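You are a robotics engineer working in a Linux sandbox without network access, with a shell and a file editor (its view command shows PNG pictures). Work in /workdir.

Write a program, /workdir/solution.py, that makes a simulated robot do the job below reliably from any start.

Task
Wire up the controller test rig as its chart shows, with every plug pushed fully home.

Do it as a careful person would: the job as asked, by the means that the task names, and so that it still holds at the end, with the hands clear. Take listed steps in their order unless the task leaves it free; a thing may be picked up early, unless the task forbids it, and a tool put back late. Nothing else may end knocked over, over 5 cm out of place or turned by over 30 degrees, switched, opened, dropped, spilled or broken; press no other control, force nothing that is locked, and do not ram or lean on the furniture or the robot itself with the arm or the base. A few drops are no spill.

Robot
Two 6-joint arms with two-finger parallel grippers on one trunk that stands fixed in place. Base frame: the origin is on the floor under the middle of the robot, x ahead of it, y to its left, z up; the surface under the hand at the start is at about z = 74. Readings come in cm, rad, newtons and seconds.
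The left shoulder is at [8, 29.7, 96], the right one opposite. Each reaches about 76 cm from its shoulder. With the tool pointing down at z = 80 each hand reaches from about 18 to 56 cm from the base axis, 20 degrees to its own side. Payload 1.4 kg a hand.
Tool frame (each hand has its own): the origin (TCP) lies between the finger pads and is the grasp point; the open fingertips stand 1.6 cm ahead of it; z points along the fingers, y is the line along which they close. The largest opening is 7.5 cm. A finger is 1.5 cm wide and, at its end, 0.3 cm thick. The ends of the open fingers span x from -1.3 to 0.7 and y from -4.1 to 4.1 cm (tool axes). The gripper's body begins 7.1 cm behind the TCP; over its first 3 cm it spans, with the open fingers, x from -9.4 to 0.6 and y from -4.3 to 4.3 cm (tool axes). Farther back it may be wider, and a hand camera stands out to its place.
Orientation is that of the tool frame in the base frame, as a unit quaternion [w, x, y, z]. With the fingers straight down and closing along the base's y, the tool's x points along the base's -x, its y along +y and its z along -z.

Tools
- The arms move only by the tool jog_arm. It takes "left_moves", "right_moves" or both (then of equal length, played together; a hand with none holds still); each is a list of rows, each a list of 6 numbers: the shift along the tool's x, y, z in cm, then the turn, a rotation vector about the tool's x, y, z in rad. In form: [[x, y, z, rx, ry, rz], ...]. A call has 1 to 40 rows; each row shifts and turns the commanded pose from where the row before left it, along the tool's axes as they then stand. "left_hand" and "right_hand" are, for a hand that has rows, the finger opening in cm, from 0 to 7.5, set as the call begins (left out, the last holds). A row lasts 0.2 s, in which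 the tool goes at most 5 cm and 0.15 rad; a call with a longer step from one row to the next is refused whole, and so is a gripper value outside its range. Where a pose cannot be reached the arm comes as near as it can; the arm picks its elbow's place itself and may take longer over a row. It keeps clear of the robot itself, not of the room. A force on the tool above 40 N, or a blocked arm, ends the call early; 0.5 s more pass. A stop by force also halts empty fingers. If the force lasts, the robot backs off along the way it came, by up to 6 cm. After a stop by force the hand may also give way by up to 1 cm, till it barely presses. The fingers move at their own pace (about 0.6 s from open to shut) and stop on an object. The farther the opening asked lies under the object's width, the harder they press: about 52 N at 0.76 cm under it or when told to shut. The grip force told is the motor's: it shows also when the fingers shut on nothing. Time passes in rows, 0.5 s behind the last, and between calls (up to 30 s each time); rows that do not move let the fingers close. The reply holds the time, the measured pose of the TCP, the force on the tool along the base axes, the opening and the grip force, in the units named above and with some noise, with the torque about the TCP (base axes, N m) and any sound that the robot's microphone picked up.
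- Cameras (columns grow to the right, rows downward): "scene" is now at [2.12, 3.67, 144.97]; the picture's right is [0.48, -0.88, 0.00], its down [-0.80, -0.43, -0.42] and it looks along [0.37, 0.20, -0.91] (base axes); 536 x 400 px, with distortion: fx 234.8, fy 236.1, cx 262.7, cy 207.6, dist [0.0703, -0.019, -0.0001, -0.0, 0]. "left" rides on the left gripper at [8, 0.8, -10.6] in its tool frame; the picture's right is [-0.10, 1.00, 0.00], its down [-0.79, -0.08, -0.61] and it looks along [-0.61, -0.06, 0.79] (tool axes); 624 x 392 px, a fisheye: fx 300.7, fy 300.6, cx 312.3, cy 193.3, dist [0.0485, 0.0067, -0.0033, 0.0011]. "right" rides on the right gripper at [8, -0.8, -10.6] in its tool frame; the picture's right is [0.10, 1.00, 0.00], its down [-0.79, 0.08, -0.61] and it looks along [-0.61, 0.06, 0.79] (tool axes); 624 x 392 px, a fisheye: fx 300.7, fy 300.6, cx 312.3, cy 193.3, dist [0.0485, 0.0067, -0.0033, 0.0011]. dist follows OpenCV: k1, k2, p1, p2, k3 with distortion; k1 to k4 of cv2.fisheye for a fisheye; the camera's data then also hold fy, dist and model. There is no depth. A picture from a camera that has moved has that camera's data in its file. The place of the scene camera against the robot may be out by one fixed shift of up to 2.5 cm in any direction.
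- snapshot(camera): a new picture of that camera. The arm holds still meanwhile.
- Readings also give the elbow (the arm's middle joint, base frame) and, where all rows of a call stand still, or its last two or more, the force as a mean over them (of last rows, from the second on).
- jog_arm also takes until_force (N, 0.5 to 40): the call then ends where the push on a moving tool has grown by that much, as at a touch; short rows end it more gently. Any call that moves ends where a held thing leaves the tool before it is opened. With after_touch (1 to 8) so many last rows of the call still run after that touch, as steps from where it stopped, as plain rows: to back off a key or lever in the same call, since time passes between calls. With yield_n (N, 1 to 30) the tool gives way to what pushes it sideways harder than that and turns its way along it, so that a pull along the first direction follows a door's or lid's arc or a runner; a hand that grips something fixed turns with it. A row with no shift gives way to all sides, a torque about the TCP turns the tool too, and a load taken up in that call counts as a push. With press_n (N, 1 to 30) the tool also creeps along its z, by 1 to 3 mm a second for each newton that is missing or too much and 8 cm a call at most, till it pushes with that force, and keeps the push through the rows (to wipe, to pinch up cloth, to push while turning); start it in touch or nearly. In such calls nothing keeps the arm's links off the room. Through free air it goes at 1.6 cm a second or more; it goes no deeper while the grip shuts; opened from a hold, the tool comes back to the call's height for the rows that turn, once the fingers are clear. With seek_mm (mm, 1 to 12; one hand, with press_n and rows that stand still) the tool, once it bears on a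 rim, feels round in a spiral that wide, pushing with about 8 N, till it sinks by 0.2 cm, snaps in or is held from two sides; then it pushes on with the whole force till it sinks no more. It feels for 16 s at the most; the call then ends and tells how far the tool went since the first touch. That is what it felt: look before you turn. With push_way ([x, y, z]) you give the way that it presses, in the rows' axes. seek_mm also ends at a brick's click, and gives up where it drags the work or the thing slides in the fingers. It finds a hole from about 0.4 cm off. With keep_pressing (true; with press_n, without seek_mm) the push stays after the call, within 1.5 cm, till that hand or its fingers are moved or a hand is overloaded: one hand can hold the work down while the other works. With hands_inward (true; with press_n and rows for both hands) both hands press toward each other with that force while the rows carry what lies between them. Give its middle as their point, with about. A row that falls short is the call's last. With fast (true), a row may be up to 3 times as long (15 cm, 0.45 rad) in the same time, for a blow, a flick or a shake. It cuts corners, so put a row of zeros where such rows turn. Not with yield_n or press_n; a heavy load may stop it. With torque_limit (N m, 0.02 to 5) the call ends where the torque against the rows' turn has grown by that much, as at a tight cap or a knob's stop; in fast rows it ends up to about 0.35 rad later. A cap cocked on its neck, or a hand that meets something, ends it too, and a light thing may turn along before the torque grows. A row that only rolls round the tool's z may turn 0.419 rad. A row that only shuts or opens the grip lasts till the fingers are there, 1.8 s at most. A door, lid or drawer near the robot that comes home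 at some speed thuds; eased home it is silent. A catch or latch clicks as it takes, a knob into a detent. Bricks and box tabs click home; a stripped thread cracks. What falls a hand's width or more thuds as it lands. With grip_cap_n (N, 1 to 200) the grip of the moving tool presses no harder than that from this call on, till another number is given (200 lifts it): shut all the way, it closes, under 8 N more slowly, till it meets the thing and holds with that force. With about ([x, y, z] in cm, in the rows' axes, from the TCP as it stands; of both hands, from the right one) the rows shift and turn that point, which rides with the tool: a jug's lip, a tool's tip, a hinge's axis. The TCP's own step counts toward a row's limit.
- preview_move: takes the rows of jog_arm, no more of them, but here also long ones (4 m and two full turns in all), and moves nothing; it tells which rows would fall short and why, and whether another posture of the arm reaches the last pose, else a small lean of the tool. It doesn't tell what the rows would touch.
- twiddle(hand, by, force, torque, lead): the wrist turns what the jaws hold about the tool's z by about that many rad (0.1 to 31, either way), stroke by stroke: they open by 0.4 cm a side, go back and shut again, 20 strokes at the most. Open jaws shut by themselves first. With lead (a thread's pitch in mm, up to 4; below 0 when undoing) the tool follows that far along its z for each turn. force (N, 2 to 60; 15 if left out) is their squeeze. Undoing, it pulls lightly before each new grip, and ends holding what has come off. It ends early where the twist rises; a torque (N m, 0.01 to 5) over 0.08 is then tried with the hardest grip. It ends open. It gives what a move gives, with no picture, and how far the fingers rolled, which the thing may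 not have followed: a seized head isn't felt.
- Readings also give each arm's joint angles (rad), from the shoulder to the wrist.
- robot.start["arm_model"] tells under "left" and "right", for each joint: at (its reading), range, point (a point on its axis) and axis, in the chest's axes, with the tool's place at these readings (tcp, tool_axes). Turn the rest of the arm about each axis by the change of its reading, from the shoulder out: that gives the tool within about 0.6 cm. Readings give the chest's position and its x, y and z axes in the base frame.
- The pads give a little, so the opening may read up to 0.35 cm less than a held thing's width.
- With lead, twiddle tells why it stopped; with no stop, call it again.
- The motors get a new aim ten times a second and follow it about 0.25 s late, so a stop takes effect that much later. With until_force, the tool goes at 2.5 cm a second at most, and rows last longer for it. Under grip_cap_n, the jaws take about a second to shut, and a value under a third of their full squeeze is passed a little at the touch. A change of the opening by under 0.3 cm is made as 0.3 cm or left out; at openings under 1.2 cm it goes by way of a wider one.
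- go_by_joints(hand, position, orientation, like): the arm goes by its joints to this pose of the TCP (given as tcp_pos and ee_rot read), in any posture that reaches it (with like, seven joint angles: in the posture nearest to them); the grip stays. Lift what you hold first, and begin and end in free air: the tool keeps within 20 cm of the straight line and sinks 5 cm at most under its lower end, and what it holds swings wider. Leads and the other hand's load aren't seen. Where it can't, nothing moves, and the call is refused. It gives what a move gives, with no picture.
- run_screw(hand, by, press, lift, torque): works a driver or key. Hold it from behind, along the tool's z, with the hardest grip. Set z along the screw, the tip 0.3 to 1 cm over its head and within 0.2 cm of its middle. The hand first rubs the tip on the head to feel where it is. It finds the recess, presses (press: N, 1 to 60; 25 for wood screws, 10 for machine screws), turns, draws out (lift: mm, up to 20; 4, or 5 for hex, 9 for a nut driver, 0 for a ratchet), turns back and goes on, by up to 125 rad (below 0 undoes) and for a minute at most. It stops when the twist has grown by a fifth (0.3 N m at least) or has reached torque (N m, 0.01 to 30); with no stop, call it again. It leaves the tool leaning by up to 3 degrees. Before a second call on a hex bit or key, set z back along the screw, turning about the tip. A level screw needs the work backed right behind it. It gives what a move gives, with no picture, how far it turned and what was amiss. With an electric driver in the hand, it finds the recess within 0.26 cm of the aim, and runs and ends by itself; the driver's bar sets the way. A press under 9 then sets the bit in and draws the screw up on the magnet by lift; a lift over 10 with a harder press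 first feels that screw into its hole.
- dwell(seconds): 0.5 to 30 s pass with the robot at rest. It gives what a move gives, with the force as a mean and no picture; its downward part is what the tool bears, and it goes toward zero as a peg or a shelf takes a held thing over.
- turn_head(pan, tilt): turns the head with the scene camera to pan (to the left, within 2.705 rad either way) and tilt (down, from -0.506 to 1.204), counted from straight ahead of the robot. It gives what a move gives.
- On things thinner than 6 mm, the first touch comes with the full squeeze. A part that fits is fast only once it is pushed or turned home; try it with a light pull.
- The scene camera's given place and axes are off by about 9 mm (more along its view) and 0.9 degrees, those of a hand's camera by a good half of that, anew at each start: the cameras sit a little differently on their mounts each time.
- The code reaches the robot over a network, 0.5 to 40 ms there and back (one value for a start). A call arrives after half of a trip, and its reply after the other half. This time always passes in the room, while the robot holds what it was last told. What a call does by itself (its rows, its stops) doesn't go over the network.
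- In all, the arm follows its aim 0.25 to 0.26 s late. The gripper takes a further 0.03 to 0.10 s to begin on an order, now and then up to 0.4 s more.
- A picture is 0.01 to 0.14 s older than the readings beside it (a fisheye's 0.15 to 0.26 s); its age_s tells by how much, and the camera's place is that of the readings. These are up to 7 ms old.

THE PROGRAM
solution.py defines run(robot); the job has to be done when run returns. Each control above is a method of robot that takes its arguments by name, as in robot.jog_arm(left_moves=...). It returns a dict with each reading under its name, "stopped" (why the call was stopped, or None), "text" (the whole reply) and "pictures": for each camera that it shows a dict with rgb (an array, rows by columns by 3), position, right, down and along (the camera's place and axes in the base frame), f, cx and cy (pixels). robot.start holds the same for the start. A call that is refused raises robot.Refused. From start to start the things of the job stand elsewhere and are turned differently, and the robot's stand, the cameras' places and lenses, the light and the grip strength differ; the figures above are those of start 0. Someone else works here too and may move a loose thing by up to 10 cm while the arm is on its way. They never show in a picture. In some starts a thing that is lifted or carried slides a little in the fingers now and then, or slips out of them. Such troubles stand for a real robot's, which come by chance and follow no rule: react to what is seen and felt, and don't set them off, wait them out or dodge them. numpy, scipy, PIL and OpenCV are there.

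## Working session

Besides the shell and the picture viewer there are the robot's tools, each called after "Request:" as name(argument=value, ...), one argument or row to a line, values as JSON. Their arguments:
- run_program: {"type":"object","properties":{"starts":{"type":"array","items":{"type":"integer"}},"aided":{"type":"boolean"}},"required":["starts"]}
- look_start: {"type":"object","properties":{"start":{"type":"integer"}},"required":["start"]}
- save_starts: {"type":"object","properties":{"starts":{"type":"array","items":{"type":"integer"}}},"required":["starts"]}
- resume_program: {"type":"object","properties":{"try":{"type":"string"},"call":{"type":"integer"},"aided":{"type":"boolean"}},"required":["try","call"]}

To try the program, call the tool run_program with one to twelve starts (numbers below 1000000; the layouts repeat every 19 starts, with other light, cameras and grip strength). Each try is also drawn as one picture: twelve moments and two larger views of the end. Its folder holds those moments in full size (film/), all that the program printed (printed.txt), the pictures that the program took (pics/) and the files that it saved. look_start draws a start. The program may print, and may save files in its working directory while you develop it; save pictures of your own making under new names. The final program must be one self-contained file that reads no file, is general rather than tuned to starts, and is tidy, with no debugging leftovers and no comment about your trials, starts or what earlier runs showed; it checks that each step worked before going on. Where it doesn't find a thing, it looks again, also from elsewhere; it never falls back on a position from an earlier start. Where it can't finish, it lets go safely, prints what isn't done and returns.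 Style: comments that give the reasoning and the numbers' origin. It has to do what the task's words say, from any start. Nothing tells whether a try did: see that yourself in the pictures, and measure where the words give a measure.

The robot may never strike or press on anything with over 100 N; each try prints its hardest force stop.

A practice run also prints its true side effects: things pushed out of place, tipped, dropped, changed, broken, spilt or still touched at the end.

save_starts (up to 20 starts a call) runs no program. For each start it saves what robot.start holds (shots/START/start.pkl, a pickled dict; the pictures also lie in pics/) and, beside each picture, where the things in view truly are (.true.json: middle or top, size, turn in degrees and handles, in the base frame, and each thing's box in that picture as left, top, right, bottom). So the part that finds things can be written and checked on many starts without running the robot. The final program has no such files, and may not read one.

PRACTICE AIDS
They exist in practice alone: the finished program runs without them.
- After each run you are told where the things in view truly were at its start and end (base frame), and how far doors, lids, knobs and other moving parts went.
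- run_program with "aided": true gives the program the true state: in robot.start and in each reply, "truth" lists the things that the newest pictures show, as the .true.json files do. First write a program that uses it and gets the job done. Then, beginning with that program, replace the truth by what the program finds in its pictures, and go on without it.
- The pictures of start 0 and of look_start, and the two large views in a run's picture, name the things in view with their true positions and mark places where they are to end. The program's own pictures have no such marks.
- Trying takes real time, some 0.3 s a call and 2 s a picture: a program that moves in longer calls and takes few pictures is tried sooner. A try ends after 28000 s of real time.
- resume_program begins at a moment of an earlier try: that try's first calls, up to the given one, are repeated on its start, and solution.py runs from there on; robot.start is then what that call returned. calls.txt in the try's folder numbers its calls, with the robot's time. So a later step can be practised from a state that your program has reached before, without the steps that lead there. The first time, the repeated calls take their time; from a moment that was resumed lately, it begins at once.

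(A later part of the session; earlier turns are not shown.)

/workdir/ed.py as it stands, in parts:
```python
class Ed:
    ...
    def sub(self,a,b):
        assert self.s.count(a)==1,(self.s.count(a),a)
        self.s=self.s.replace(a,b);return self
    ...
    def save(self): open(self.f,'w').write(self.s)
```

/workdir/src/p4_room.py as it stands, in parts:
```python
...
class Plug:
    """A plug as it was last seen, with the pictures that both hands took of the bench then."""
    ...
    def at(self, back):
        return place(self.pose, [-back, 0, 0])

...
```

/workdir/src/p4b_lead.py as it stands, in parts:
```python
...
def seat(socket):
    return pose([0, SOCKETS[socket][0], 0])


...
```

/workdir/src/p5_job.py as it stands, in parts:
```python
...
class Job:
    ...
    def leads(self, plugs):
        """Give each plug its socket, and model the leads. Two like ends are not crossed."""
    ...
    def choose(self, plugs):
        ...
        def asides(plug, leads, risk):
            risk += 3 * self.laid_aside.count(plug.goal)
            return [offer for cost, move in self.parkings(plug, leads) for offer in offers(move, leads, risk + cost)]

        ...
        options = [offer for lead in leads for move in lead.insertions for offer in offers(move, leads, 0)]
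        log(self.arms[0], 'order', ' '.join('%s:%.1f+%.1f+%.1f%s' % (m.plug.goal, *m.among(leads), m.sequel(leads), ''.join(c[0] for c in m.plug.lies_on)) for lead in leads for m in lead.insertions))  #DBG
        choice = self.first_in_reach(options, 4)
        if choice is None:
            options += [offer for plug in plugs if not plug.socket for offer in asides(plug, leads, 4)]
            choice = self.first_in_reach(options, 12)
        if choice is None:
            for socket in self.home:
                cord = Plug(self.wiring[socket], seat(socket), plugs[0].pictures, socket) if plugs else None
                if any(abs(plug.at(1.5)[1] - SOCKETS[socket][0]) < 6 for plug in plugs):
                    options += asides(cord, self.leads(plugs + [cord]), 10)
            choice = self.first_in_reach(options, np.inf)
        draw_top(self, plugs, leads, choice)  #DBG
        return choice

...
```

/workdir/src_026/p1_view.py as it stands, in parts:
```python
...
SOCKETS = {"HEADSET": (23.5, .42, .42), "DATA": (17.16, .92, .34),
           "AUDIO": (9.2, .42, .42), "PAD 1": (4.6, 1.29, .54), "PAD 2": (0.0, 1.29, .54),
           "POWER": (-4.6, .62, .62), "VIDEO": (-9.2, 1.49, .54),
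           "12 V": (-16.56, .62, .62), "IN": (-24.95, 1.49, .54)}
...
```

```bash
cd /workdir; cat src/p4_room.py src/p4b_lead.py; cat dbg.py; cat brief.sh
```

```text
# ---------------------------------------------------------------- room for the hand

LOOKING = 3.0       # the fingers' opening while the hands look at the bench
SUPPLY = np.array([(x, y, z) for x in (0, 10) for y in FRONTS[2][:2] for z in (MAT, FRONTS[2][2])])


def hand_points(opening):
    """Points on the hand's outside in the tool frame: fingers, rail, camera and motor."""
    half = opening / 2
    far_edge = np.array([(-.58, half + .3, 1.6), (-2.66, half + .7, -1), (-4, half + 1, -2.2),
                         (-6.5, half + 1.6, -3.8), (-9.4, half + 2.7, -5.5), (-9.4, 4.3, -9.5)])
    points = np.vstack([np.linspace(far_edge[:-1], far_edge[1:], 6).reshape(-1, 3),
                        [(.55, half + .3, 1.6), (.6, half + 2.7, -6.5), (.6, 4.3, -9.5),
                         (10.2, 2.3, -12.5), (8.7, 2.3, -14), (-11.5, 3, -15)]])
    return np.vstack([points, points * [1, -1, 1]])


def hand_fits(tool, opening):
    """Whether the hand keeps off the wall, the fronts, the pad on the dock and the monitor."""
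    x, y, z = place(tool, hand_points(opening)).T
    hits = (y > WALL) | ((x > 1) & (y > 12) & (z < 7.5)) | ((x > 2) & (y < -20) & (z < 15))
    for left, right, top, _ in FRONTS:
        hits |= (x > -.1) & (y < left + .3) & (y > right - .3) & (z < top + .2)
    return not hits.any()


class Plug:
    """A plug as it was last seen, with the pictures that both hands took of the bench then."""

    def __init__(self, name, where, pictures, socket=None):
        self.name, self.kind, self.pose, self.pictures = name, KINDS[name], where, pictures
        self.socket = socket        # the socket that it hangs in, if it isn't on the mat
        self.goal = socket          # the socket that it is to go into
        self.nearest = min(pictures, key=lambda picture: abs(picture.pose[1, 3] - where[1, 3]))

    def at(self, back):
        return place(self.pose, [-back, 0, 0])

    def lies_on(self):
        """The colours of the cords that its own crosses on top: in the picture it cuts them in two."""
        pieces = {colour: cv2.connectedComponents((shown > .5).astype(np.uint8))[1]
                  for colour, shown in self.nearest.leads.items()}
        own = pieces[self.kind.colour]
        body = fill_hulls(self.nearest, [place(self.pose, self.kind.parts[0])]) > 0
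        piece = np.bincount(own[body & (own > 0)], minlength=1).argmax()
        rim = cv2.dilate(((own == piece) & (own > 0)).astype(np.uint8), np.ones((9, 9))) > 0
        return {colour for colour in COLOURS if (np.bincount(pieces[colour][rim])[1:] > 5).sum() > 1}


class Grip:
    """A way to take a plug: the hand's lean (degrees), and how far behind the shoulder
    the fingers' lowest corner comes down. The hand may be tilted to the right (degrees),
    away from the wall; a reversed hand faces the plug's cord."""

    def __init__(self, kind, lean, back, tilt=0, reverse=False):
        self.lean, self.back, self.tilt, self.reverse = lean, back, tilt, reverse
        self.width = kind.width
        self.room = 0.0             # free width (cm) beside the plug, where the fingers go
        self.straddles = False      # whether another cord would run between the fingers
        self.shed = 0.0             # how far to draw the plug back from under a cord on its nose

    def measure(self, plug, cords):
        """Note what lies in this grip's way; cords are points in the plug's level frame."""
        underside = plug.pose[2, 3] - plug.kind.height / 2
        along, across, height = (cords[cords[:, 2] > underside - .3] - [0, 0, underside]).T
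        across = abs(across) - self.width / 2
        # A finger is 1.13 cm wide at its end, and widens at 39 degrees and thickens at 10 from there.
        ahead = (along + self.back) * (-1 if self.reverse else 1)
        rear, front = np.maximum(0, np.tan(np.radians([self.lean, 39 - self.lean])))
        beside = (ahead > -.3 - rear * height) & (ahead < 1.3 + front * height)
        self.room = (across - .2 * height)[beside].min(initial=3.0)
        self.straddles = bool((across[beside] < .1).any())
        nose = along[(across < .1) & (along > -self.back) & (along < plug.kind.tip + .6)]
        self.shed = plug.kind.tip + 1 - nose.min() if len(nose) else 0.0

    def axes(self, yaw):
        return turn([np.radians(self.tilt), 0, 0]) @ hand_axes(self.lean, yaw + np.pi * self.reverse)

    def opening(self):
        # Each finger needs its 0.3 cm of thickness and some air out of the room beside the plug.
        return self.width + 2 * np.clip(.55 * (self.room - .2), .3, .8)

    def tool(self, plug, above=0.0):
        axes = self.axes(yaw_of(plug.pose))
        corner = plug.at(self.back) + [0, 0, above - plug.kind.height / 2]
        tool = pose(corner - axes @ CORNER, axes)
        # Leant backward, the fingers' other corner is the lower one; tilted, one finger is lower.
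        tool[2, 3] += 1.13 * max(0, axes[2, 0]) + abs(axes[2, 1]) * self.opening() / 2
        return tool

    def carried(self, plug, where):
        """The tool's pose, no longer tilted, when it has brought the plug to this pose."""
        return where @ inverse(plug.pose) @ Grip(plug.kind, self.lean, self.back, 0, self.reverse).tool(plug)


def fill_hulls(picture, solids):
    """A mask of the pixels that these convex solids (rig frame) cover, and 2 px round them."""
    mask = np.zeros(picture.grey.shape, np.uint8)
    for solid in solids:
        cv2.fillConvexPoly(mask, cv2.convexHull(picture.pixels(solid).round().astype(np.int32)), 1)
    return cv2.dilate(mask, np.ones((5, 5)))


def cords_near(plug):
    """Points of the other plugs and cords round a plug, in its level frame.

    Plugged cords hang up to 3 cm over the mat, so one picture would misplace them.
    A point counts where both hands' cameras show the same colour, or can't see it.
    """
    kind = plug.kind
    grid = np.stack(np.meshgrid(np.arange(-8.5, 3, .1), np.arange(-4, 4.05, .1), np.arange(MAT + .2, .3, .35)), -1)
    grid = grid.reshape(len(grid), -1, 3)
    points = place(pose([*plug.pose[:2, 3], 0], heading(yaw_of(plug.pose))), grid)
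    own = [place(plug.pose, part) for part in kind.parts + [cone(-kind.length, .3, -8.5, .5)]]
    low = grid[..., 2] < plug.pose[2, 3] + kind.height / 2
    shown, blind = [], []
    for picture in plug.pictures:
        uv = picture.pixels(points).astype(np.float32)
        hand = [place(picture.tool, part) for parts in finger_parts(LOOKING) for part in parts]
        masks = [picture.leads[colour] for colour in COLOURS]
        masks += [fill_hulls(picture, solids) for solids in (own, hand, [SUPPLY])]
        *colours, on_plug, on_hand, on_supply = (cv2.remap(mask, uv, None, cv2.INTER_LINEAR) > .4 for mask in masks)
        colours[COLOURS.index(kind.colour)] &= ~on_plug & (abs(grid[..., 1]) > kind.width / 2 + .6)
        colours[COLOURS.index("blue")] &= ~on_supply
        shown.append(colours)
        blind.append([on_plug & low & (picture is not plug.nearest) | on_hand | on_supply | ~picture.holds(uv)])
    shown, blind = np.array(shown), np.array(blind)
    taken = ((shown | blind).all(0) & shown.any(0)).any(0)
    # Nothing else can be inside the plug or under it.
    taken &= (abs(grid[..., 1]) > kind.width / 2) | (abs(grid[..., 0] + 2) > 2) | ~low
    return grid[taken & (points[..., 0] < -.3)]


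# ---------------------------------------------------------------- how the leads move
# A lead is stiff enough to turn and drag its other plug, and its cord can cover or hook
# other plugs. To foresee this it is taken as a chain of points (x + iy) on the mat,
# from the left plug's shoulder to the right one's: 3 links of plug, 34 cm of cord, 3 of plug.

LINKS = np.r_[1.3, 1.3, 1.2, np.full(17, 2.0), 1.2, 1.3, 1.3]
RUN = np.r_[0, np.cumsum(LINKS)]
BEFORE = np.tri(24, 23, -1)                                 # the links that lead to each point
RIGID = np.eye(19)[np.clip(np.arange(23) - 2, 0, 18)]       # a plug's links share one angle
KINKS = np.diff(np.eye(19), axis=0)
BENDING = KINKS.T @ (KINKS / np.r_[1, np.full(16, 2), 1][:, None])
# The cord keeps the U in which it was laid. Its curl and the frictions (per unit of bending
# stiffness) are fitted to how far one plug turns when the other is moved: good to 10 degrees.
CURL = 3.67 * np.clip((np.r_[0, 1:34:2, 34] - 9.75) / 14.5, 0, 1)
LOOSE = np.r_[.0013 * np.clip((RUN[:-3] - 4) / 4, 0, 1), .0072, .0006, .0072]
FAST = np.r_[np.zeros(20), np.ones(4)]
# Takes a chain to points 1 cm apart, so that their index tells how far along the lead they are.
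EVEN = np.array([np.interp(np.linspace(0, RUN[-1], 43), RUN, unit) for unit in np.eye(24)])


def flat(point):
    return complex(*point[:2])


def seat(socket):
    return pose([0, SOCKETS[socket][0], 0])


def bent(chain, shoulder, yaw, firmness, anchors, friction):
    """The chain that bends least and rubs least on its way from the anchors.

    Its first plug is held at shoulder, and turned to yaw by a spring of that firmness.
    """
    angles = np.unwrap(np.angle(-np.diff(chain)))[2:-2]
    for k in range(5):
        steps = -LINKS * np.exp(1j * RIGID @ angles)
        miss, slopes = shoulder + BEFORE @ steps - anchors, (BEFORE * 1j * steps) @ RIGID
        # Dry friction is met as springs that are the softer, the farther a point slides.
        weight = friction / (np.hypot(abs(miss), .02) if k else .3)
        normal = BENDING + (slopes.conj().T @ (slopes * weight[:, None])).real
        pull = BENDING @ (angles - CURL) + (slopes.conj().T @ (weight * miss)).real
        normal[0, 0] += firmness
        pull[0] += firmness * (angles[0] - yaw)
        angles = angles - np.clip(np.linalg.solve(normal, pull), -.5, .5)
    return shoulder - BEFORE @ (LINKS * np.exp(1j * RIGID @ angles))


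def chain_between(left, right):
    """How a lead lies whose plugs have these poses."""
    chain = -BEFORE @ (LINKS * np.exp(1j * (yaw_of(left) + RIGID @ CURL)))
    anchors = flat(right[:3, 3]) + (RUN - RUN[-1]) * np.exp(1j * yaw_of(right))
    for hold in (.002, .02, 1):
        chain = bent(chain, flat(left[:3, 3]), yaw_of(left), 1e4, anchors, hold * FAST)
    return chain


def ramp(value, none, full):
    return np.clip((value - none) / (full - none), 0, 1)


def covered(kind, line, cord):
    """The cost of a cord near the plug that a line begins with.

    10 stands for a grip that is spoilt, where one more pick costs 4. A finger needs
    about 1.2 cm beside the plug, and a cord lies up to 1.5 cm off its line.
    """
    return 10 * ramp(abs(line[1:4, None] - cord).min() - kind.width / 2, 2.9, .8) ** 2


class Lead:
    """A lead as it lies now or would lie later.

    ends holds the plug at its left and at its right end, or None once that is home.
    """

    def __init__(self, chain, ends):
        self.chain, self.ends = chain, ends
        self.line = chain @ EVEN

    def insertions(self):
        return [Move(self, end) for end in (0, 1) if self.ends[end]]


class Move:
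    """One end of a lead is taken to its socket, or laid down at a spot (x + iy)."""

    def __init__(self, lead, end, spot=None):
        self.lead, self.plug, self.parks = lead, lead.ends[end], spot is not None
        # The right end is worked out as the left one of the mirrored lead.
        mirror = np.conj if end else np.asarray
        chains = [mirror(lead.chain[::-1] if end else lead.chain)]
        start, yaw = chains[0][0], np.angle(chains[0][0] - chains[0][1])
        goal = mirror(spot if self.parks else flat(seat(self.plug.goal)[:3, 3]))
        before = goal if self.parks else goal - 3.5
        way = [(start + share * (before - start), (1 - share) * yaw) for share in (.25, .5, .75, 1)] + [(goal, 0)]
        # A plug that is laid down keeps a quarter of the turn that is forced on it.
        firmness = .03 if self.parks else 1e4
        for step in way:
            chains.append(bent(chains[-1], *step, firmness, chains[-1], LOOSE + FAST * (not lead.ends[1 - end])))
        self.sweep = mirror(chains) @ EVEN
        last = mirror(chains[-1])
        self.goal = pose([last[0].real, last[0].imag, 0], heading(np.angle(last[0] - last[1])))
        self.after = Lead(last[::-1] if end else last,
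                          [None if plug is self.plug and not self.parks else plug for plug in lead.ends])
        # A lead whose ends come too near or pass each other makes a loop.
        self.looping = 15 * ramp(abs(self.sweep[1:, :10, None] - self.sweep[1:, None, -10:]).min(), 2.6, 1)
        # The hand can't lean over a plug that lies crosswise or close before the fronts.
        self.awkward = 4 * ramp(abs(yaw), .7, 1.1) + 4 * ramp(start.real, -3.5, -2)
        self.awkward += covered(self.plug.kind, self.sweep[0], self.sweep[0, 14:])
        self.against = functools.cache(self.against)

    def against(self, other):
        """What the move does to another lead, and how much that lead is in the way of its grip."""
        harm = 0.0
        for plug, line in zip(other.ends, (other.line, other.line[::-1])):
            if plug:
                near = ramp(abs(self.sweep[..., None] - line[:16]), 1.7, .7)
                # The first 7 cm are carried over the other plug; the rest would shove or hook it.
                harm += 4 * near[1:, 7:, :4].max()
                # A cord that runs under the other one and is carried over it winds round it.
                if self.plug.kind.colour in plug.lies_on:
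                    harm += 6 * near[2:, :7, :8].max()
                # A cord that lies across the lifted part takes its own plug along.
                lifted = near[0] * np.outer(ramp(np.arange(43), 15, 6), ramp(np.arange(16), 16, 6))
                harm += (1 if plug.kind.colour in self.plug.lies_on else 8) * lifted.max()
        return np.array([harm, covered(self.plug.kind, self.sweep[0], other.line)])

    def among(self, leads):
        """The harm that the move does among these leads, and the cost of its grip."""
        return sum(self.against(lead) for lead in leads if lead is not self.lead) + [self.looping, self.awkward]

    def sequel(self, leads):
        """What it then costs to put all the waiting plugs in, in the best order."""
        return least_cost(tuple(self.after if lead is self.lead else lead for lead in leads))


@functools.lru_cache(maxsize=5000)
def least_cost(leads):
    return min((move.among(leads).sum() + move.sequel(leads) for lead in leads for move in lead.insertions), default=0)


np.set_printoptions(precision=2,suppress=True,linewidth=250)
def D(d): return np.r_[d[:3]*10,np.degrees(d[3:])]
LOGF=[];NP=[0]
def log(arm,*a):
    if not LOGF: LOGF.append(open('log.txt','w'))
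    if arm is None: return print('0 - #0',*a,file=LOGF[0],flush=True)
    if a[0]=='jog' and not a[-1] and not arm.reply.get('heard'): return
    if a[0]=='jog': a=a[:3]+((a[3] or '')[:300],arm.reply.get('heard'),arm.reading('ft_force'),arm.reading('wrist_torque'),arm.tool()[:3,3],arm.angles())
    if a[0]=='look' and a[1]>=5 and np.abs(a[2][:3]).max()<4: return
    if a[0]=='preview' and 'every row' in a[1]: return
    print('%.0f %s #%d'%(arm.reply['clock'],arm.side[0],NP[0]),*a,file=LOGF[0],flush=True)
_snap=Arm.snapshot
def _snapshot(self):
    NP[0]+=1;return _snap(self)
Arm.snapshot=_snapshot
TOPS=[]
def draw_top(job,plugs,leads,choice):
    chosen,spot=(choice[0].plug,choice[1].goal if choice[1].parks else None) if choice else (None,None)
    if not job.pictures: return
    X,Y=np.meshgrid(3-np.arange(34*9)/9,38-np.arange(74*9)/9,indexing='ij')
    P=np.stack([X,Y,np.full(X.shape,MAT+.4)],-1);ps=job.pictures[:2]
    im=np.where((Y>0)[...,None],ps[0].sample(ps[0].rgb,P),ps[-1].sample(ps[-1].rgb,P))
    im=np.ascontiguousarray(np.clip(im*140/ps[0].level,0,255).astype(np.uint8))
    px=lambda q:(np.c_[38-np.reshape(q,(-1,2))[:,1],3-np.reshape(q,(-1,2))[:,0]]*9).round().astype(np.int32)
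    for pl in plugs:
        c=place(pose([*pl.pose[:2,3],0],heading(yaw_of(pl.pose))),cords_near(pl))
        for u,v in np.unique(px(c[:,:2]),axis=0):
            if 0<=v<im.shape[0] and 0<=u<im.shape[1] and (u+v)%2: im[v,u]=255
        cv2.polylines(im,[px([pl.at(0)[:2],pl.at(2.7)[:2]])],False,(0,0,0),1)
    if chosen is not None:
        cv2.circle(im,tuple(map(int,px(chosen.at(1.3)[:2])[0])),22,(255,0,255),1)
        cv2.polylines(im,[px(np.c_[choice[1].sweep[-1].real,choice[1].sweep[-1].imag])],False,(255,0,255),1)
        if spot is not None: cv2.circle(im,tuple(map(int,px(spot[:2,3])[0])),6,(255,0,255),2)
    cv2.putText(im,'%d t%.0f'%(len(TOPS),job.arms[0].reply['clock']),(3,300),0,.5,(255,255,0),1)
    TOPS.append(im);ims=TOPS+[im*0]*(-len(TOPS)%3)
    cv2.imwrite('tops.png',np.vstack([np.hstack(ims[i:i+3]) for i in range(0,len(ims),3)])[...,::-1])
    import pickle
    with open('tops.pkl','ab') as f: pickle.dump(dict(n=NP[0],home=set(job.home),pics=[(p.pose,p.tool,p.marks) for p in job.pictures],mats=[a.mat for a in job.arms],plugs=[(p.name,p.pose,p.socket) for p in plugs],chosen=None if chosen is None else plugs.index(chosen),spot=spot),f)
#!/bin/bash
# brief.sh RUNPREFIX [tags]
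for d in /workdir/runs/$1*; do echo "== $(basename $d)"; grep -E " (${2:-CHOSEN|RESULT|MISS|jog|TROUBLE}) " $d/log.txt | grep -vE " jog [0-9]+ [^ ]+  snap" | sed -e 's/the force on the tool //' -e 's/(the readings are from after the stop)//' -e 's/; the commanded pose is now the measured one//' | cut -c1-${W:-150}; done
```

```bash
cd /workdir; python - <<'E'
from ed import Ed
Ed('src/p5_job.py').sub('''                cord = Plug(self.wiring[socket], seat(socket), plugs[0].pictures, socket) if plugs else None
                if any(abs(plug.at(1.5)[1] - SOCKETS[socket][0]) < 6 for plug in plugs):
                    options += asides(cord, self.leads(plugs + [cord]), 10)
''','''                if any(abs(plug.at(1.5)[1] - SOCKETS[socket][0]) < 6 for plug in plugs):
                    seated = Plug(self.wiring[socket], seat(socket), plugs[0].pictures, socket)
                    options += asides(seated, self.leads(plugs + [seated]), 10)
''').save()
Ed('dbg.py').sub("chosen=None if chosen is None else plugs.index(chosen)","chosen=plugs.index(chosen) if chosen in plugs else None").save()
E
./build.sh; cat src/p1_view.py
```

```text
1759 solution.py
import contextlib
import copy
import functools
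import itertools

import cv2
import numpy as np
from scipy.ndimage import gaussian_filter1d, map_coordinates
from scipy.optimize import least_squares
from scipy.spatial import ConvexHull
from scipy.spatial.transform import Rotation


# ---------------------------------------------------------------- geometry

def turn(vector):
    return Rotation.from_rotvec(vector).as_matrix()


def pose(position=(0, 0, 0), axes=np.eye(3)):
    matrix = np.eye(4)
    matrix[:3, :3], matrix[:3, 3] = axes, position
    return matrix


def place(matrix, points):
    return np.asarray(points, float) @ matrix[:3, :3].T + matrix[:3, 3]


def nudged(matrix, step):
    """The pose shifted by step[:3] and turned about its own origin by step[3:]."""
    return pose(matrix[:3, 3] + step[:3], turn(step[3:]) @ matrix[:3, :3])


def difference(target, origin):
    """The step that nudges origin onto target."""
    spin = Rotation.from_matrix(target[:3, :3] @ origin[:3, :3].T).as_rotvec()
    return np.r_[target[:3, 3] - origin[:3, 3], spin]


def heading(yaw):
    return turn([0, 0, yaw])


def yaw_of(matrix):
    return np.arctan2(matrix[1, 0], matrix[0, 0])


def hand_axes(lean, yaw=0.0):
    """Fingers down, then leant forward (degrees) and swung about the vertical (rad)."""
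    return heading(yaw) @ turn([0, -np.radians(lean), 0]) @ np.diag([-1.0, 1.0, -1.0])


inverse = np.linalg.inv
COLOURS = ("green", "yellow", "red", "blue")


class Picture:
    """A camera's picture with its lens; pose is where the camera is taken to be.

    mat is the colour in which this camera shows the grey mat: its cast, which is taken out.
    """

    def __init__(self, data, mat=(110, 110, 110)):
        self.level = float(np.mean(mat))
        self.rgb = np.ascontiguousarray(data["rgb"] * (self.level / np.array(mat)), np.float32)
        self.grey = cv2.cvtColor(self.rgb, cv2.COLOR_RGB2GRAY)
        axes = np.array([data["right"], data["down"], data["along"]], float).T
        self.read = pose(data["position"], Rotation.from_matrix(axes).as_matrix())
        self.pose = self.read.copy()
        self.focal = np.array([data["f"], data.get("fy", data["f"])])
        self.centre = np.array([data["cx"], data["cy"]])
        self.dist = np.r_[data.get("dist", []), np.zeros(5)]
        self.fisheye = data.get("model") == "fisheye"

    def pixels(self, points, camera=None):
        camera = self.pose if camera is None else camera
        q = (np.asarray(points, float) - camera[:3, 3]) @ camera[:3, :3]
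        k = self.dist
        if self.fisheye:
            r = np.hypot(q[..., 0], q[..., 1]) + 1e-9
            t = np.arctan2(r, q[..., 2])
            gain = t * np.polyval([k[3], k[2], k[1], k[0], 1], t * t) / r
        else:
            depth = np.maximum(q[..., 2], 1e-3)
            r2 = np.minimum((q[..., 0] ** 2 + q[..., 1] ** 2) / depth ** 2, 3.0)
            gain = np.polyval([k[4], k[1], k[0], 1], r2) / depth
        return q[..., :2] * gain[..., None] * self.focal + self.centre

    def tint(self, colour):
        """How strongly each pixel shows a lead's colour; grey things give about 0."""
        r, g, b = np.moveaxis(self.rgb, -1, 0)
        return {"green": g - np.maximum(r, b), "yellow": np.minimum(r, g) - b,
                "red": r - np.maximum(g, b), "blue": b - np.maximum(r, g)}[colour]

    def leads(self):
        """For each colour, how surely (0..1) a pixel belongs to that lead, in light or shade.

        Against the brightness, greys have a tint under 0.1 and the leads one over 0.3,
        or 0.17 where a plug's top mirrors the room.
        """
        brightness = self.rgb.max(2) + .15 * self.level
        return {colour: np.clip((self.tint(colour) / brightness - .1) / .2, 0, 1) for colour in COLOURS}

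    def holds(self, uv, margin=2):
        size = np.array(self.grey.shape[::-1]) - 1
        return np.all((uv > margin) & (uv < size - margin), axis=-1)

    def sample(self, image, points, camera=None):
        uv = self.pixels(points, camera).astype(np.float32)
        return cv2.remap(image, uv[..., 0], uv[..., 1], cv2.INTER_CUBIC)


# ---------------------------------------------------------------- the rig's front
# The four devices stand in a row with their fronts in one plane. The rig frame
# has its origin in the mouth of PAD 2, x into the devices, y to the left, z up.
# The sizes (cm) are those of the equipment, taken from rectified close-ups;
# where the rig stands is found anew in every picture.

MAT = -3.2
# left edge, right edge, top edge, grey value
FRONTS = [(29.85, 12.35, 2.75, 45), (11.8, -11.8, 2.9, 140),
          (-12.65, -20.5, 6.3, 60), (-21.2, -32.9, 2.7, 42)]
# y, and the width and height of the mouth (equal: it is round)
SOCKETS = {"HEADSET": (23.5, .42, .42), "DATA": (17.16, .92, .34),
           "AUDIO": (9.2, .42, .42), "PAD 1": (4.6, 1.29, .54), "PAD 2": (0.0, 1.29, .54),
           "POWER": (-4.6, .62, .62), "VIDEO": (-9.2, 1.49, .54),
           "12 V": (-16.56, .62, .62), "IN": (-24.95, 1.49, .54)}
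# text, y, z, width, height
LABELS = [("HEADSET", 23.47, 1.81, 4.10, .61), ("DATA", 17.18, 1.82, 2.78, .80),
          ("DOCK", 21.16, -1.85, 3.81, .96), ("AUDIO", 9.22, 1.82, 3.45, .78),
          ("PAD", 5.15, 1.81, 2.41, .87), ("PAD", .55, 1.81, 2.41, .87),
          ("2", -1.39, 1.82, .66, .87), ("POWER", -4.57, 1.81, 3.50, .66),
          ("VIDEO", -9.14, 1.82, 3.50, .79), ("SUPPLY", -16.58, 3.31, 4.62, .87),
          ("12", -15.95, 1.83, 1.35, .97), ("V", -17.49, 1.81, .87, 1.02),
          ("IN", -24.92, 1.82, 1.23, 1.05), ("MONITOR", -27.12, -1.85, 4.95, .80)]
DISPLAY = (-16.58, 4.99, 5.99, 1.56)
RES = 20            # px per cm of the drawing: what a hand camera resolves from 15 cm
TOP_LEFT = (36.0, 11.0)
PLANE_Y, PLANE_Z = np.meshgrid(TOP_LEFT[0] - np.arange(76 * RES) / RES,
                               TOP_LEFT[1] - np.arange(19 * RES) / RES)
PLANE = np.stack([np.zeros_like(PLANE_Y), PLANE_Y, PLANE_Z], axis=-1)


def lettering(word):
    """The ink (0..1) of a word in bold capitals, cut to its outline."""
    ink = np.zeros((160, 110 * len(word) + 60), np.uint8)
    cv2.putText(ink, word, (20, 120), cv2.FONT_HERSHEY_SIMPLEX, 4, 255, 16, cv2.LINE_AA)
    left, top, width, height = cv2.boundingRect(ink)
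    return ink[top:top + height, left:left + width].astype(np.float32) / 255


def draw_front():
    """A grey drawing of the fronts, and the boxes (y, z, width, height) of its landmarks."""
    def cover(y, z, width, height):
        dy, dz = abs(PLANE_Y - y) - width / 2, abs(PLANE_Z - z) - height / 2
        outside = np.hypot(PLANE_Y - y, PLANE_Z - z) - width / 2 if width == height else np.maximum(dy, dz)
        return np.clip(0.5 - outside * RES, 0, 1)

    def paint(share, grey):
        drawing[:] += share * (grey - drawing)

    drawing = np.full(PLANE_Y.shape, 90, np.float32)
    marks = []
    for left, right, top, grey in FRONTS:
        paint(cover((left + right) / 2, (top + MAT) / 2, left - right, top - MAT), grey)
    light = drawing > 100
    for y, width, height in SOCKETS.values():
        paint(cover(y, 0, width + .16, height + .16), 110)
        paint(cover(y, 0, width, height), 28)
        marks.append((y, 0, width + .7, height + .7))
    for text, y, z, width, height in LABELS:
        ink = cv2.GaussianBlur(np.pad(lettering(text), 10), (0, 0), 2)
        rows, columns = np.array(ink.shape) - 20
        u = (y - PLANE_Y) / width * columns + columns / 2 + 9.5
        v = (z - PLANE_Z) / height * rows + rows / 2 + 9.5
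        paint(cv2.remap(ink, u.astype(np.float32), v.astype(np.float32), cv2.INTER_LINEAR),
              np.where(light, 28, 170))
        marks.append((y, z, width + .4, height + .5))
    paint(cover(*DISPLAY), 18)
    y, z, width, height = DISPLAY
    marks += [(y + side * (width / 2 - .3), z, 1.4, height + .5) for side in (1, -1)]
    return drawing, marks


def window(box, grow=0):
    """The part of the drawing that a box covers, grown by some pixels."""
    y, z, width, height = box
    u, v = round((TOP_LEFT[0] - y) * RES), round((TOP_LEFT[1] - z) * RES)
    du, dv = round(width * RES / 2) + grow, round(height * RES / 2) + grow
    return slice(v - dv, v + dv + 1), slice(u - du, u + du + 1)


DRAWING, MARKS = draw_front()


def summit(before, at, after):
    """Where a parabola through three neighbouring values peaks."""
    return (before - after) / (2 * np.minimum(before - 2 * at + after, -1e-9))


def match_marks(picture, reach):
    """For each landmark in view: its correlation at all shifts up to reach (px)."""
    maps = {}
    for box in MARKS:
        if picture.holds(picture.pixels(PLANE[window(box)][[0, -1], [0, -1]])).all():
            # The drawing is blurred as much as the camera's 0.8 px blur this spot of the front.
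            uv = picture.pixels([0, *box[:2]] + np.diag([0, 1.0, 1.0]))
            blur = np.clip(.8 * RES / np.linalg.norm(uv[1:] - uv[0], axis=1), .7, 6)
            drawn = cv2.GaussianBlur(DRAWING[window(box, 12)], (0, 0), blur[0], sigmaY=blur[1])[12:-12, 12:-12]
            seen = picture.sample(picture.grey, PLANE[window(box, reach)])
            maps[box] = cv2.matchTemplate(seen, drawn, cv2.TM_CCOEFF_NORMED)
    return maps


def peak_shift(scores):
    """The best shift (y, z in cm) in a correlation map and its score, 0 if on the rim."""
    v, u = np.unravel_index(scores.argmax(), scores.shape)
    reach = len(scores) // 2
    if max(abs(u - reach), abs(v - reach)) == reach:
        return np.zeros(2), 0.0
    shift = reach - np.array([u + summit(*scores[v, u - 1:u + 2]), v + summit(*scores[v - 1:v + 2, u])])
    return shift / RES, scores[v, u]


def locate(picture, slack):
    """Refine picture.pose from the landmarks on the fronts; returns how many agree.

    slack is how far (cm, rad) the given pose may be out.
    """
    prior = picture.pose.copy()
    weights = 1 / np.repeat(slack, 3)
    # All landmarks vote for one shift first, since alike sockets repeat every 4.6 cm.
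    maps = match_marks(picture, int(min(4, 3 * slack[0] + 90 * slack[1]) * RES))
    if len(maps) < 3:
        return 0
    votes = sum(np.maximum(cv2.dilate(m, np.ones((7, 7))), 0) ** 3 for m in maps.values())
    picture.pose[1:3, 3] -= peak_shift(cv2.GaussianBlur(votes, (0, 0), 2))[0]
    step = difference(picture.pose, prior)
    for reach, least, spread in ((20, .7, 1.5), (14, .65, 1.0), (7, .65, .3), (4, .7, .15)):
        points, seen, trust = [], [], []
        for box, scores in match_marks(picture, reach).items():
            shift, score = peak_shift(scores)
            if score > least:
                points.append([0, box[0], box[1]])
                seen.append(picture.pixels(np.r_[0, box[:2] + shift]))
                # A half hidden landmark correlates worse and its peak is less sure.
                trust.append(min(1.0, .1 / (1 - score + 1e-6)))
        if len(points) < 3:
            picture.pose = prior
            return 0
        trust = np.array(trust)[:, None] / spread

        def misses(x):
            return picture.pixels(points, nudged(prior, x)) - seen

        for _ in range(3):
            soft = trust / np.sqrt(1 + ((misses(step) * trust) ** 2).sum(1, keepdims=True) / 4)
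            step = least_squares(lambda x: np.r_[(misses(x) * soft).ravel(), x * weights], step, method="lm").x
        picture.pose = nudged(prior, step)
    return int((np.linalg.norm(misses(step), axis=1) < .6).sum())


def search_front(picture):
    """Locate a picture with no idea where the rig stands; returns how many landmarks agree.

    The tester's white front with its five sockets is looked for on upright planes
    at all distances, a little turned and tilted, since the wrist may be out by 6 degrees.
    """
    coarse = 5
    box = window((0, .4, 22.6, 4.4))
    template = cv2.GaussianBlur(DRAWING, (0, 0), 4)[box][::RES // coarse, ::RES // coarse]
    y, z = np.meshgrid(np.arange(50, -50, -1 / coarse), np.arange(9, -9, -1 / coarse))
    plane = np.stack([0 * y, y, z], axis=-1)
    # A faint checker keeps blank areas, whose correlation is 0 / 0, from winning.
    checker = (np.indices(y.shape).sum(0) % 2 * 4).astype(np.float32)
    eye = picture.read[:3, 3]
    trials = []
    for distance in np.geomspace(18, 50, 24):
        for yaw in np.radians([-16, -8, 0, 8, 16]):
            for roll in np.radians([-5, -2.5, 0, 2.5, 5]):
                frame = pose([*eye[:2], 77], heading(yaw) @ turn([roll, 0, 0])) @ pose([distance, 0, 0])
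                seen = picture.sample(picture.grey, plane, inverse(frame) @ picture.read)
                seen = cv2.GaussianBlur(seen, (0, 0), .8) + checker
                scores = cv2.matchTemplate(seen, template, cv2.TM_CCOEFF_NORMED)
                _, score, _, (u, v) = cv2.minMaxLoc(scores)
                trials.append((score, frame @ pose(plane[v, u] - PLANE[box][0, 0])))
    results = []
    for _, frame in sorted(trials, key=lambda trial: -trial[0])[:6]:
        picture.pose = inverse(frame) @ picture.read
        locate(picture, (5.0, .15))
        results.append((locate(picture, (5.0, .15)), picture.pose))
    count, picture.pose = max(results, key=lambda result: result[0])
    return count
```

Request:
run_program(
  starts=[28,47,66],
)

```text
start 28: the program ran to its end; ended at 1327 s after 862 calls; force stops 0; side effects: none; picture: runs/027_start28/film.png
truly, at the start (base frame, cm): green lead middle [29.1, 30.7, 74.3]; green audio plug middle [34.9, 40.9, 74.5], turned -51.0 degrees; green audio plug middle [40.7, 34.2, 74.5], turned -54.0 degrees; yellow lead middle [27.5, 22.3, 74.3]; yellow slim data plug middle [39.0, 25.5, 74.5], turned -95.0 degrees; yellow wide data plug middle [37.4, 16.2, 74.5], turned -99.0 degrees; red lead middle [27.4, 6.3, 74.2]; red barrel plug middle [37.8, 11.9, 74.6], turned -84.0 degrees; red barrel plug middle [38.6, 2.8, 74.6], turned -84.0 degrees; blue lead middle [30.9, -5.4, 74.2]; blue video plug middle [42.0, -1.4, 74.6], turned -93.0 degrees; blue video plug middle [41.5, -10.6, 74.6], turned -93.0 degrees; door lever middle [8.9, 52.2, 102.1], turned to -0.0 degrees (shut 0.0, open 40.0); stick module carton middle [37.0, -28.6, 75.0], turned -90.0 degrees; battery carton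 middle [46.0, -28.6, 74.9], turned -90.0 degrees; spares box left side middle [29.0, -37.2, 74.1], turned to 0.0 degrees (shut 90.0, open 0.0)
truly, at the end (base frame, cm): green lead middle [36.7, 30.2, 75.6]; green audio plug middle [47.1, 38.0, 77.2], turned -90.0 degrees; green audio plug middle [47.1, 23.7, 77.2], turned -90.0 degrees; yellow lead middle [37.9, 21.1, 75.5]; yellow slim data plug middle [46.7, 31.6, 77.2], turned -87.0 degrees; yellow wide data plug middle [46.8, 14.5, 77.2], turned -90.0 degrees; red lead middle [36.2, 3.7, 75.6]; red barrel plug middle [46.9, 9.9, 77.2], turned -90.0 degrees; red barrel plug middle [46.9, -2.1, 77.2], turned -90.0 degrees; blue lead middle [36.5, -2.7, 75.4]; blue video plug middle [46.8, 5.2, 77.2], turned -89.0 degrees; blue video plug middle [46.8, -10.5, 77.2], turned -91.0 degrees; stick module carton middle [37.0, -28.6, 75.0], turned -90.0 degrees; battery carton middle [46.0, -28.6, 74.9], turned -90.0 degrees; spares box left back ear middle [37.3, -37.2, 74.1], turned to 0.0 degrees (shut 90.0, open 0.0); door lever middle [8.9, 52.2, 102.1], turned to -0.0 degrees (shut 0.0, open 40.0)
truly, parts that move: door lever turns from 0 (shut) to 40 (open) degrees: -0 at the start, -0 to -0 on the way, -0 at the end; spares box left side turns from 90 (shut) to 0 (open) degrees: 0 at the start, 0 to 0 on the way, 0 at the end; spares box left back ear turns from 90 (shut) to 0 (open) degrees: 0 at the start, 0 to 0 on the way, 0 at the end; spares box left lid wing turns from 90 (shut) to 0 (open) degrees: 0 at the start, 0 to 0 on the way, 0 at the end
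yellow lead: the fingers did not shut on the plug alone
All plugs are home.

start 47: the program ran to its end; ended at 698 s after 450 calls; force stops 0; side effects: none; picture: runs/027_start47/film.png
truly, at the start (base frame, cm): green lead middle [29.1, 30.7, 74.3]; green audio plug middle [34.9, 40.9, 74.5], turned -51.0 degrees; green audio plug middle [40.7, 34.2, 74.5], turned -54.0 degrees; yellow lead middle [27.5, 22.3, 74.3]; yellow slim data plug middle [39.0, 25.5, 74.5], turned -95.0 degrees; yellow wide data plug middle [37.4, 16.2, 74.5], turned -99.0 degrees; red lead middle [27.4, 6.3, 74.2]; red barrel plug middle [37.8, 11.9, 74.6], turned -84.0 degrees; red barrel plug middle [38.6, 2.8, 74.6], turned -84.0 degrees; blue lead middle [30.9, -5.4, 74.2]; blue video plug middle [42.0, -1.4, 74.6], turned -93.0 degrees; blue video plug middle [41.5, -10.6, 74.6], turned -93.0 degrees; spares box left side middle [29.0, -37.2, 74.1], turned to 0.0 degrees (shut 90.0, open 0.0); spares box left back ear middle [37.3, -37.2, 74.1], turned to 0.0 degrees (shut 90.0, open 0.0); spares box middle [29.0, -48.0, 74.1], turned -90.0 degrees; spares box left front ear middle [20.5, -37.2, 74.1], turned to -0.0 degrees (shut 90.0, open 0.0)
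truly, at the end (base frame, cm): green lead middle [36.4, 31.1, 75.6]; green audio plug middle [47.1, 38.0, 77.2], turned -90.0 degrees; green audio plug middle [47.1, 23.7, 77.2], turned -91.0 degrees; yellow lead middle [36.7, 23.0, 75.5]; yellow slim data plug middle [46.7, 31.7, 77.2], turned -89.0 degrees; yellow wide data plug middle [46.8, 14.5, 77.2], turned -91.0 degrees; red lead middle [36.2, 3.8, 75.6]; red barrel plug middle [46.9, 9.9, 77.2], turned -90.0 degrees; red barrel plug middle [46.9, -2.1, 77.2], turned -90.0 degrees; blue lead middle [36.5, -2.7, 75.5]; blue video plug middle [46.8, 5.3, 77.1], turned -90.0 degrees; blue video plug middle [46.8, -10.5, 77.2], turned -90.0 degrees; stick module carton middle [37.0, -28.6, 75.0], turned -90.0 degrees; battery carton middle [46.0, -28.6, 74.9], turned -90.0 degrees; spares box left back ear middle [37.3, -37.2, 74.1], turned to 0.0 degrees (shut 90.0, open 0.0); spares box left side middle [29.0, -37.2, 74.1], turned to 0.0 degrees (shut 90.0, open 0.0)
truly, parts that move: spares box left side turns from 90 (shut) to 0 (open) degrees: 0 at the start, 0 to 0 on the way, 0 at the end; spares box left back ear turns from 90 (shut) to 0 (open) degrees: 0 at the start, 0 to 0 on the way, 0 at the end; spares box left front ear turns from 90 (shut) to 0 (open) degrees: -0 at the start, -0 to -0 on the way, -0 at the end; spares box left lid wing turns from 90 (shut) to 0 (open) degrees: 0 at the start, 0 to 0 on the way, 0 at the end
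All plugs are home.

start 66: the program ran to its end; ended at 790 s after 516 calls; force stops 1, the hardest at 44 N; side effects: none; picture: runs/027_start66/film.png
truly, at the start (base frame, cm): green lead middle [29.1, 30.7, 74.3]; green audio plug middle [34.9, 40.9, 74.5], turned -51.0 degrees; green audio plug middle [40.7, 34.2, 74.5], turned -54.0 degrees; yellow lead middle [27.5, 22.3, 74.3]; yellow slim data plug middle [39.0, 25.5, 74.5], turned -95.0 degrees; yellow wide data plug middle [37.4, 16.2, 74.5], turned -99.0 degrees; red lead middle [27.4, 6.3, 74.2]; red barrel plug middle [37.8, 11.9, 74.6], turned -84.0 degrees; red barrel plug middle [38.6, 2.8, 74.6], turned -84.0 degrees; blue lead middle [30.9, -5.4, 74.2]; blue video plug middle [42.0, -1.4, 74.6], turned -93.0 degrees; blue video plug middle [41.5, -10.6, 74.6], turned -93.0 degrees; door lever middle [8.9, 52.2, 102.1], turned to -0.0 degrees (shut 0.0, open 40.0); stick module carton middle [37.0, -28.6, 75.0], turned -90.0 degrees; battery carton middle [46.0, -28.6, 74.9], turned -90.0 degrees
truly, at the end (base frame, cm): green lead middle [36.4, 30.7, 75.6]; green audio plug middle [47.1, 38.0, 77.2], turned -90.0 degrees; green audio plug middle [47.1, 23.7, 77.2], turned -90.0 degrees; yellow lead middle [36.7, 23.0, 75.6]; yellow slim data plug middle [46.7, 31.7, 77.2], turned -89.0 degrees; yellow wide data plug middle [46.8, 14.5, 77.2], turned -90.0 degrees; red lead middle [36.2, 3.8, 75.6]; red barrel plug middle [46.9, 9.9, 77.2], turned -90.0 degrees; red barrel plug middle [46.9, -2.1, 77.2], turned -90.0 degrees; blue lead middle [36.5, -2.6, 75.5]; blue video plug middle [46.8, 5.3, 77.2], turned -90.0 degrees; blue video plug middle [46.8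, -10.5, 77.2], turned -90.0 degrees; stick module carton middle [37.0, -28.6, 75.0], turned -90.0 degrees; battery carton middle [46.0, -28.6, 74.9], turned -90.0 degrees; spares box left back ear middle [37.3, -37.2, 74.1], turned to 0.0 degrees (shut 90.0, open 0.0); door lever middle [8.9, 52.2, 102.1], turned to -0.0 degrees (shut 0.0, open 40.0)
truly, parts that move: door lever turns from 0 (shut) to 40 (open) degrees: -0 at the start, -0 to -0 on the way, -0 at the end; spares box left side turns from 90 (shut) to 0 (open) degrees: 0 at the start, 0 to 0 on the way, 0 at the end; spares box left back ear turns from 90 (shut) to 0 (open) degrees: 0 at the start, 0 to 0 on the way, 0 at the end; spares box left lid wing turns from 90 (shut) to 0 (open) degrees: 0 at the start, 0 to 0 on the way, 0 at the end
All plugs are home.
```

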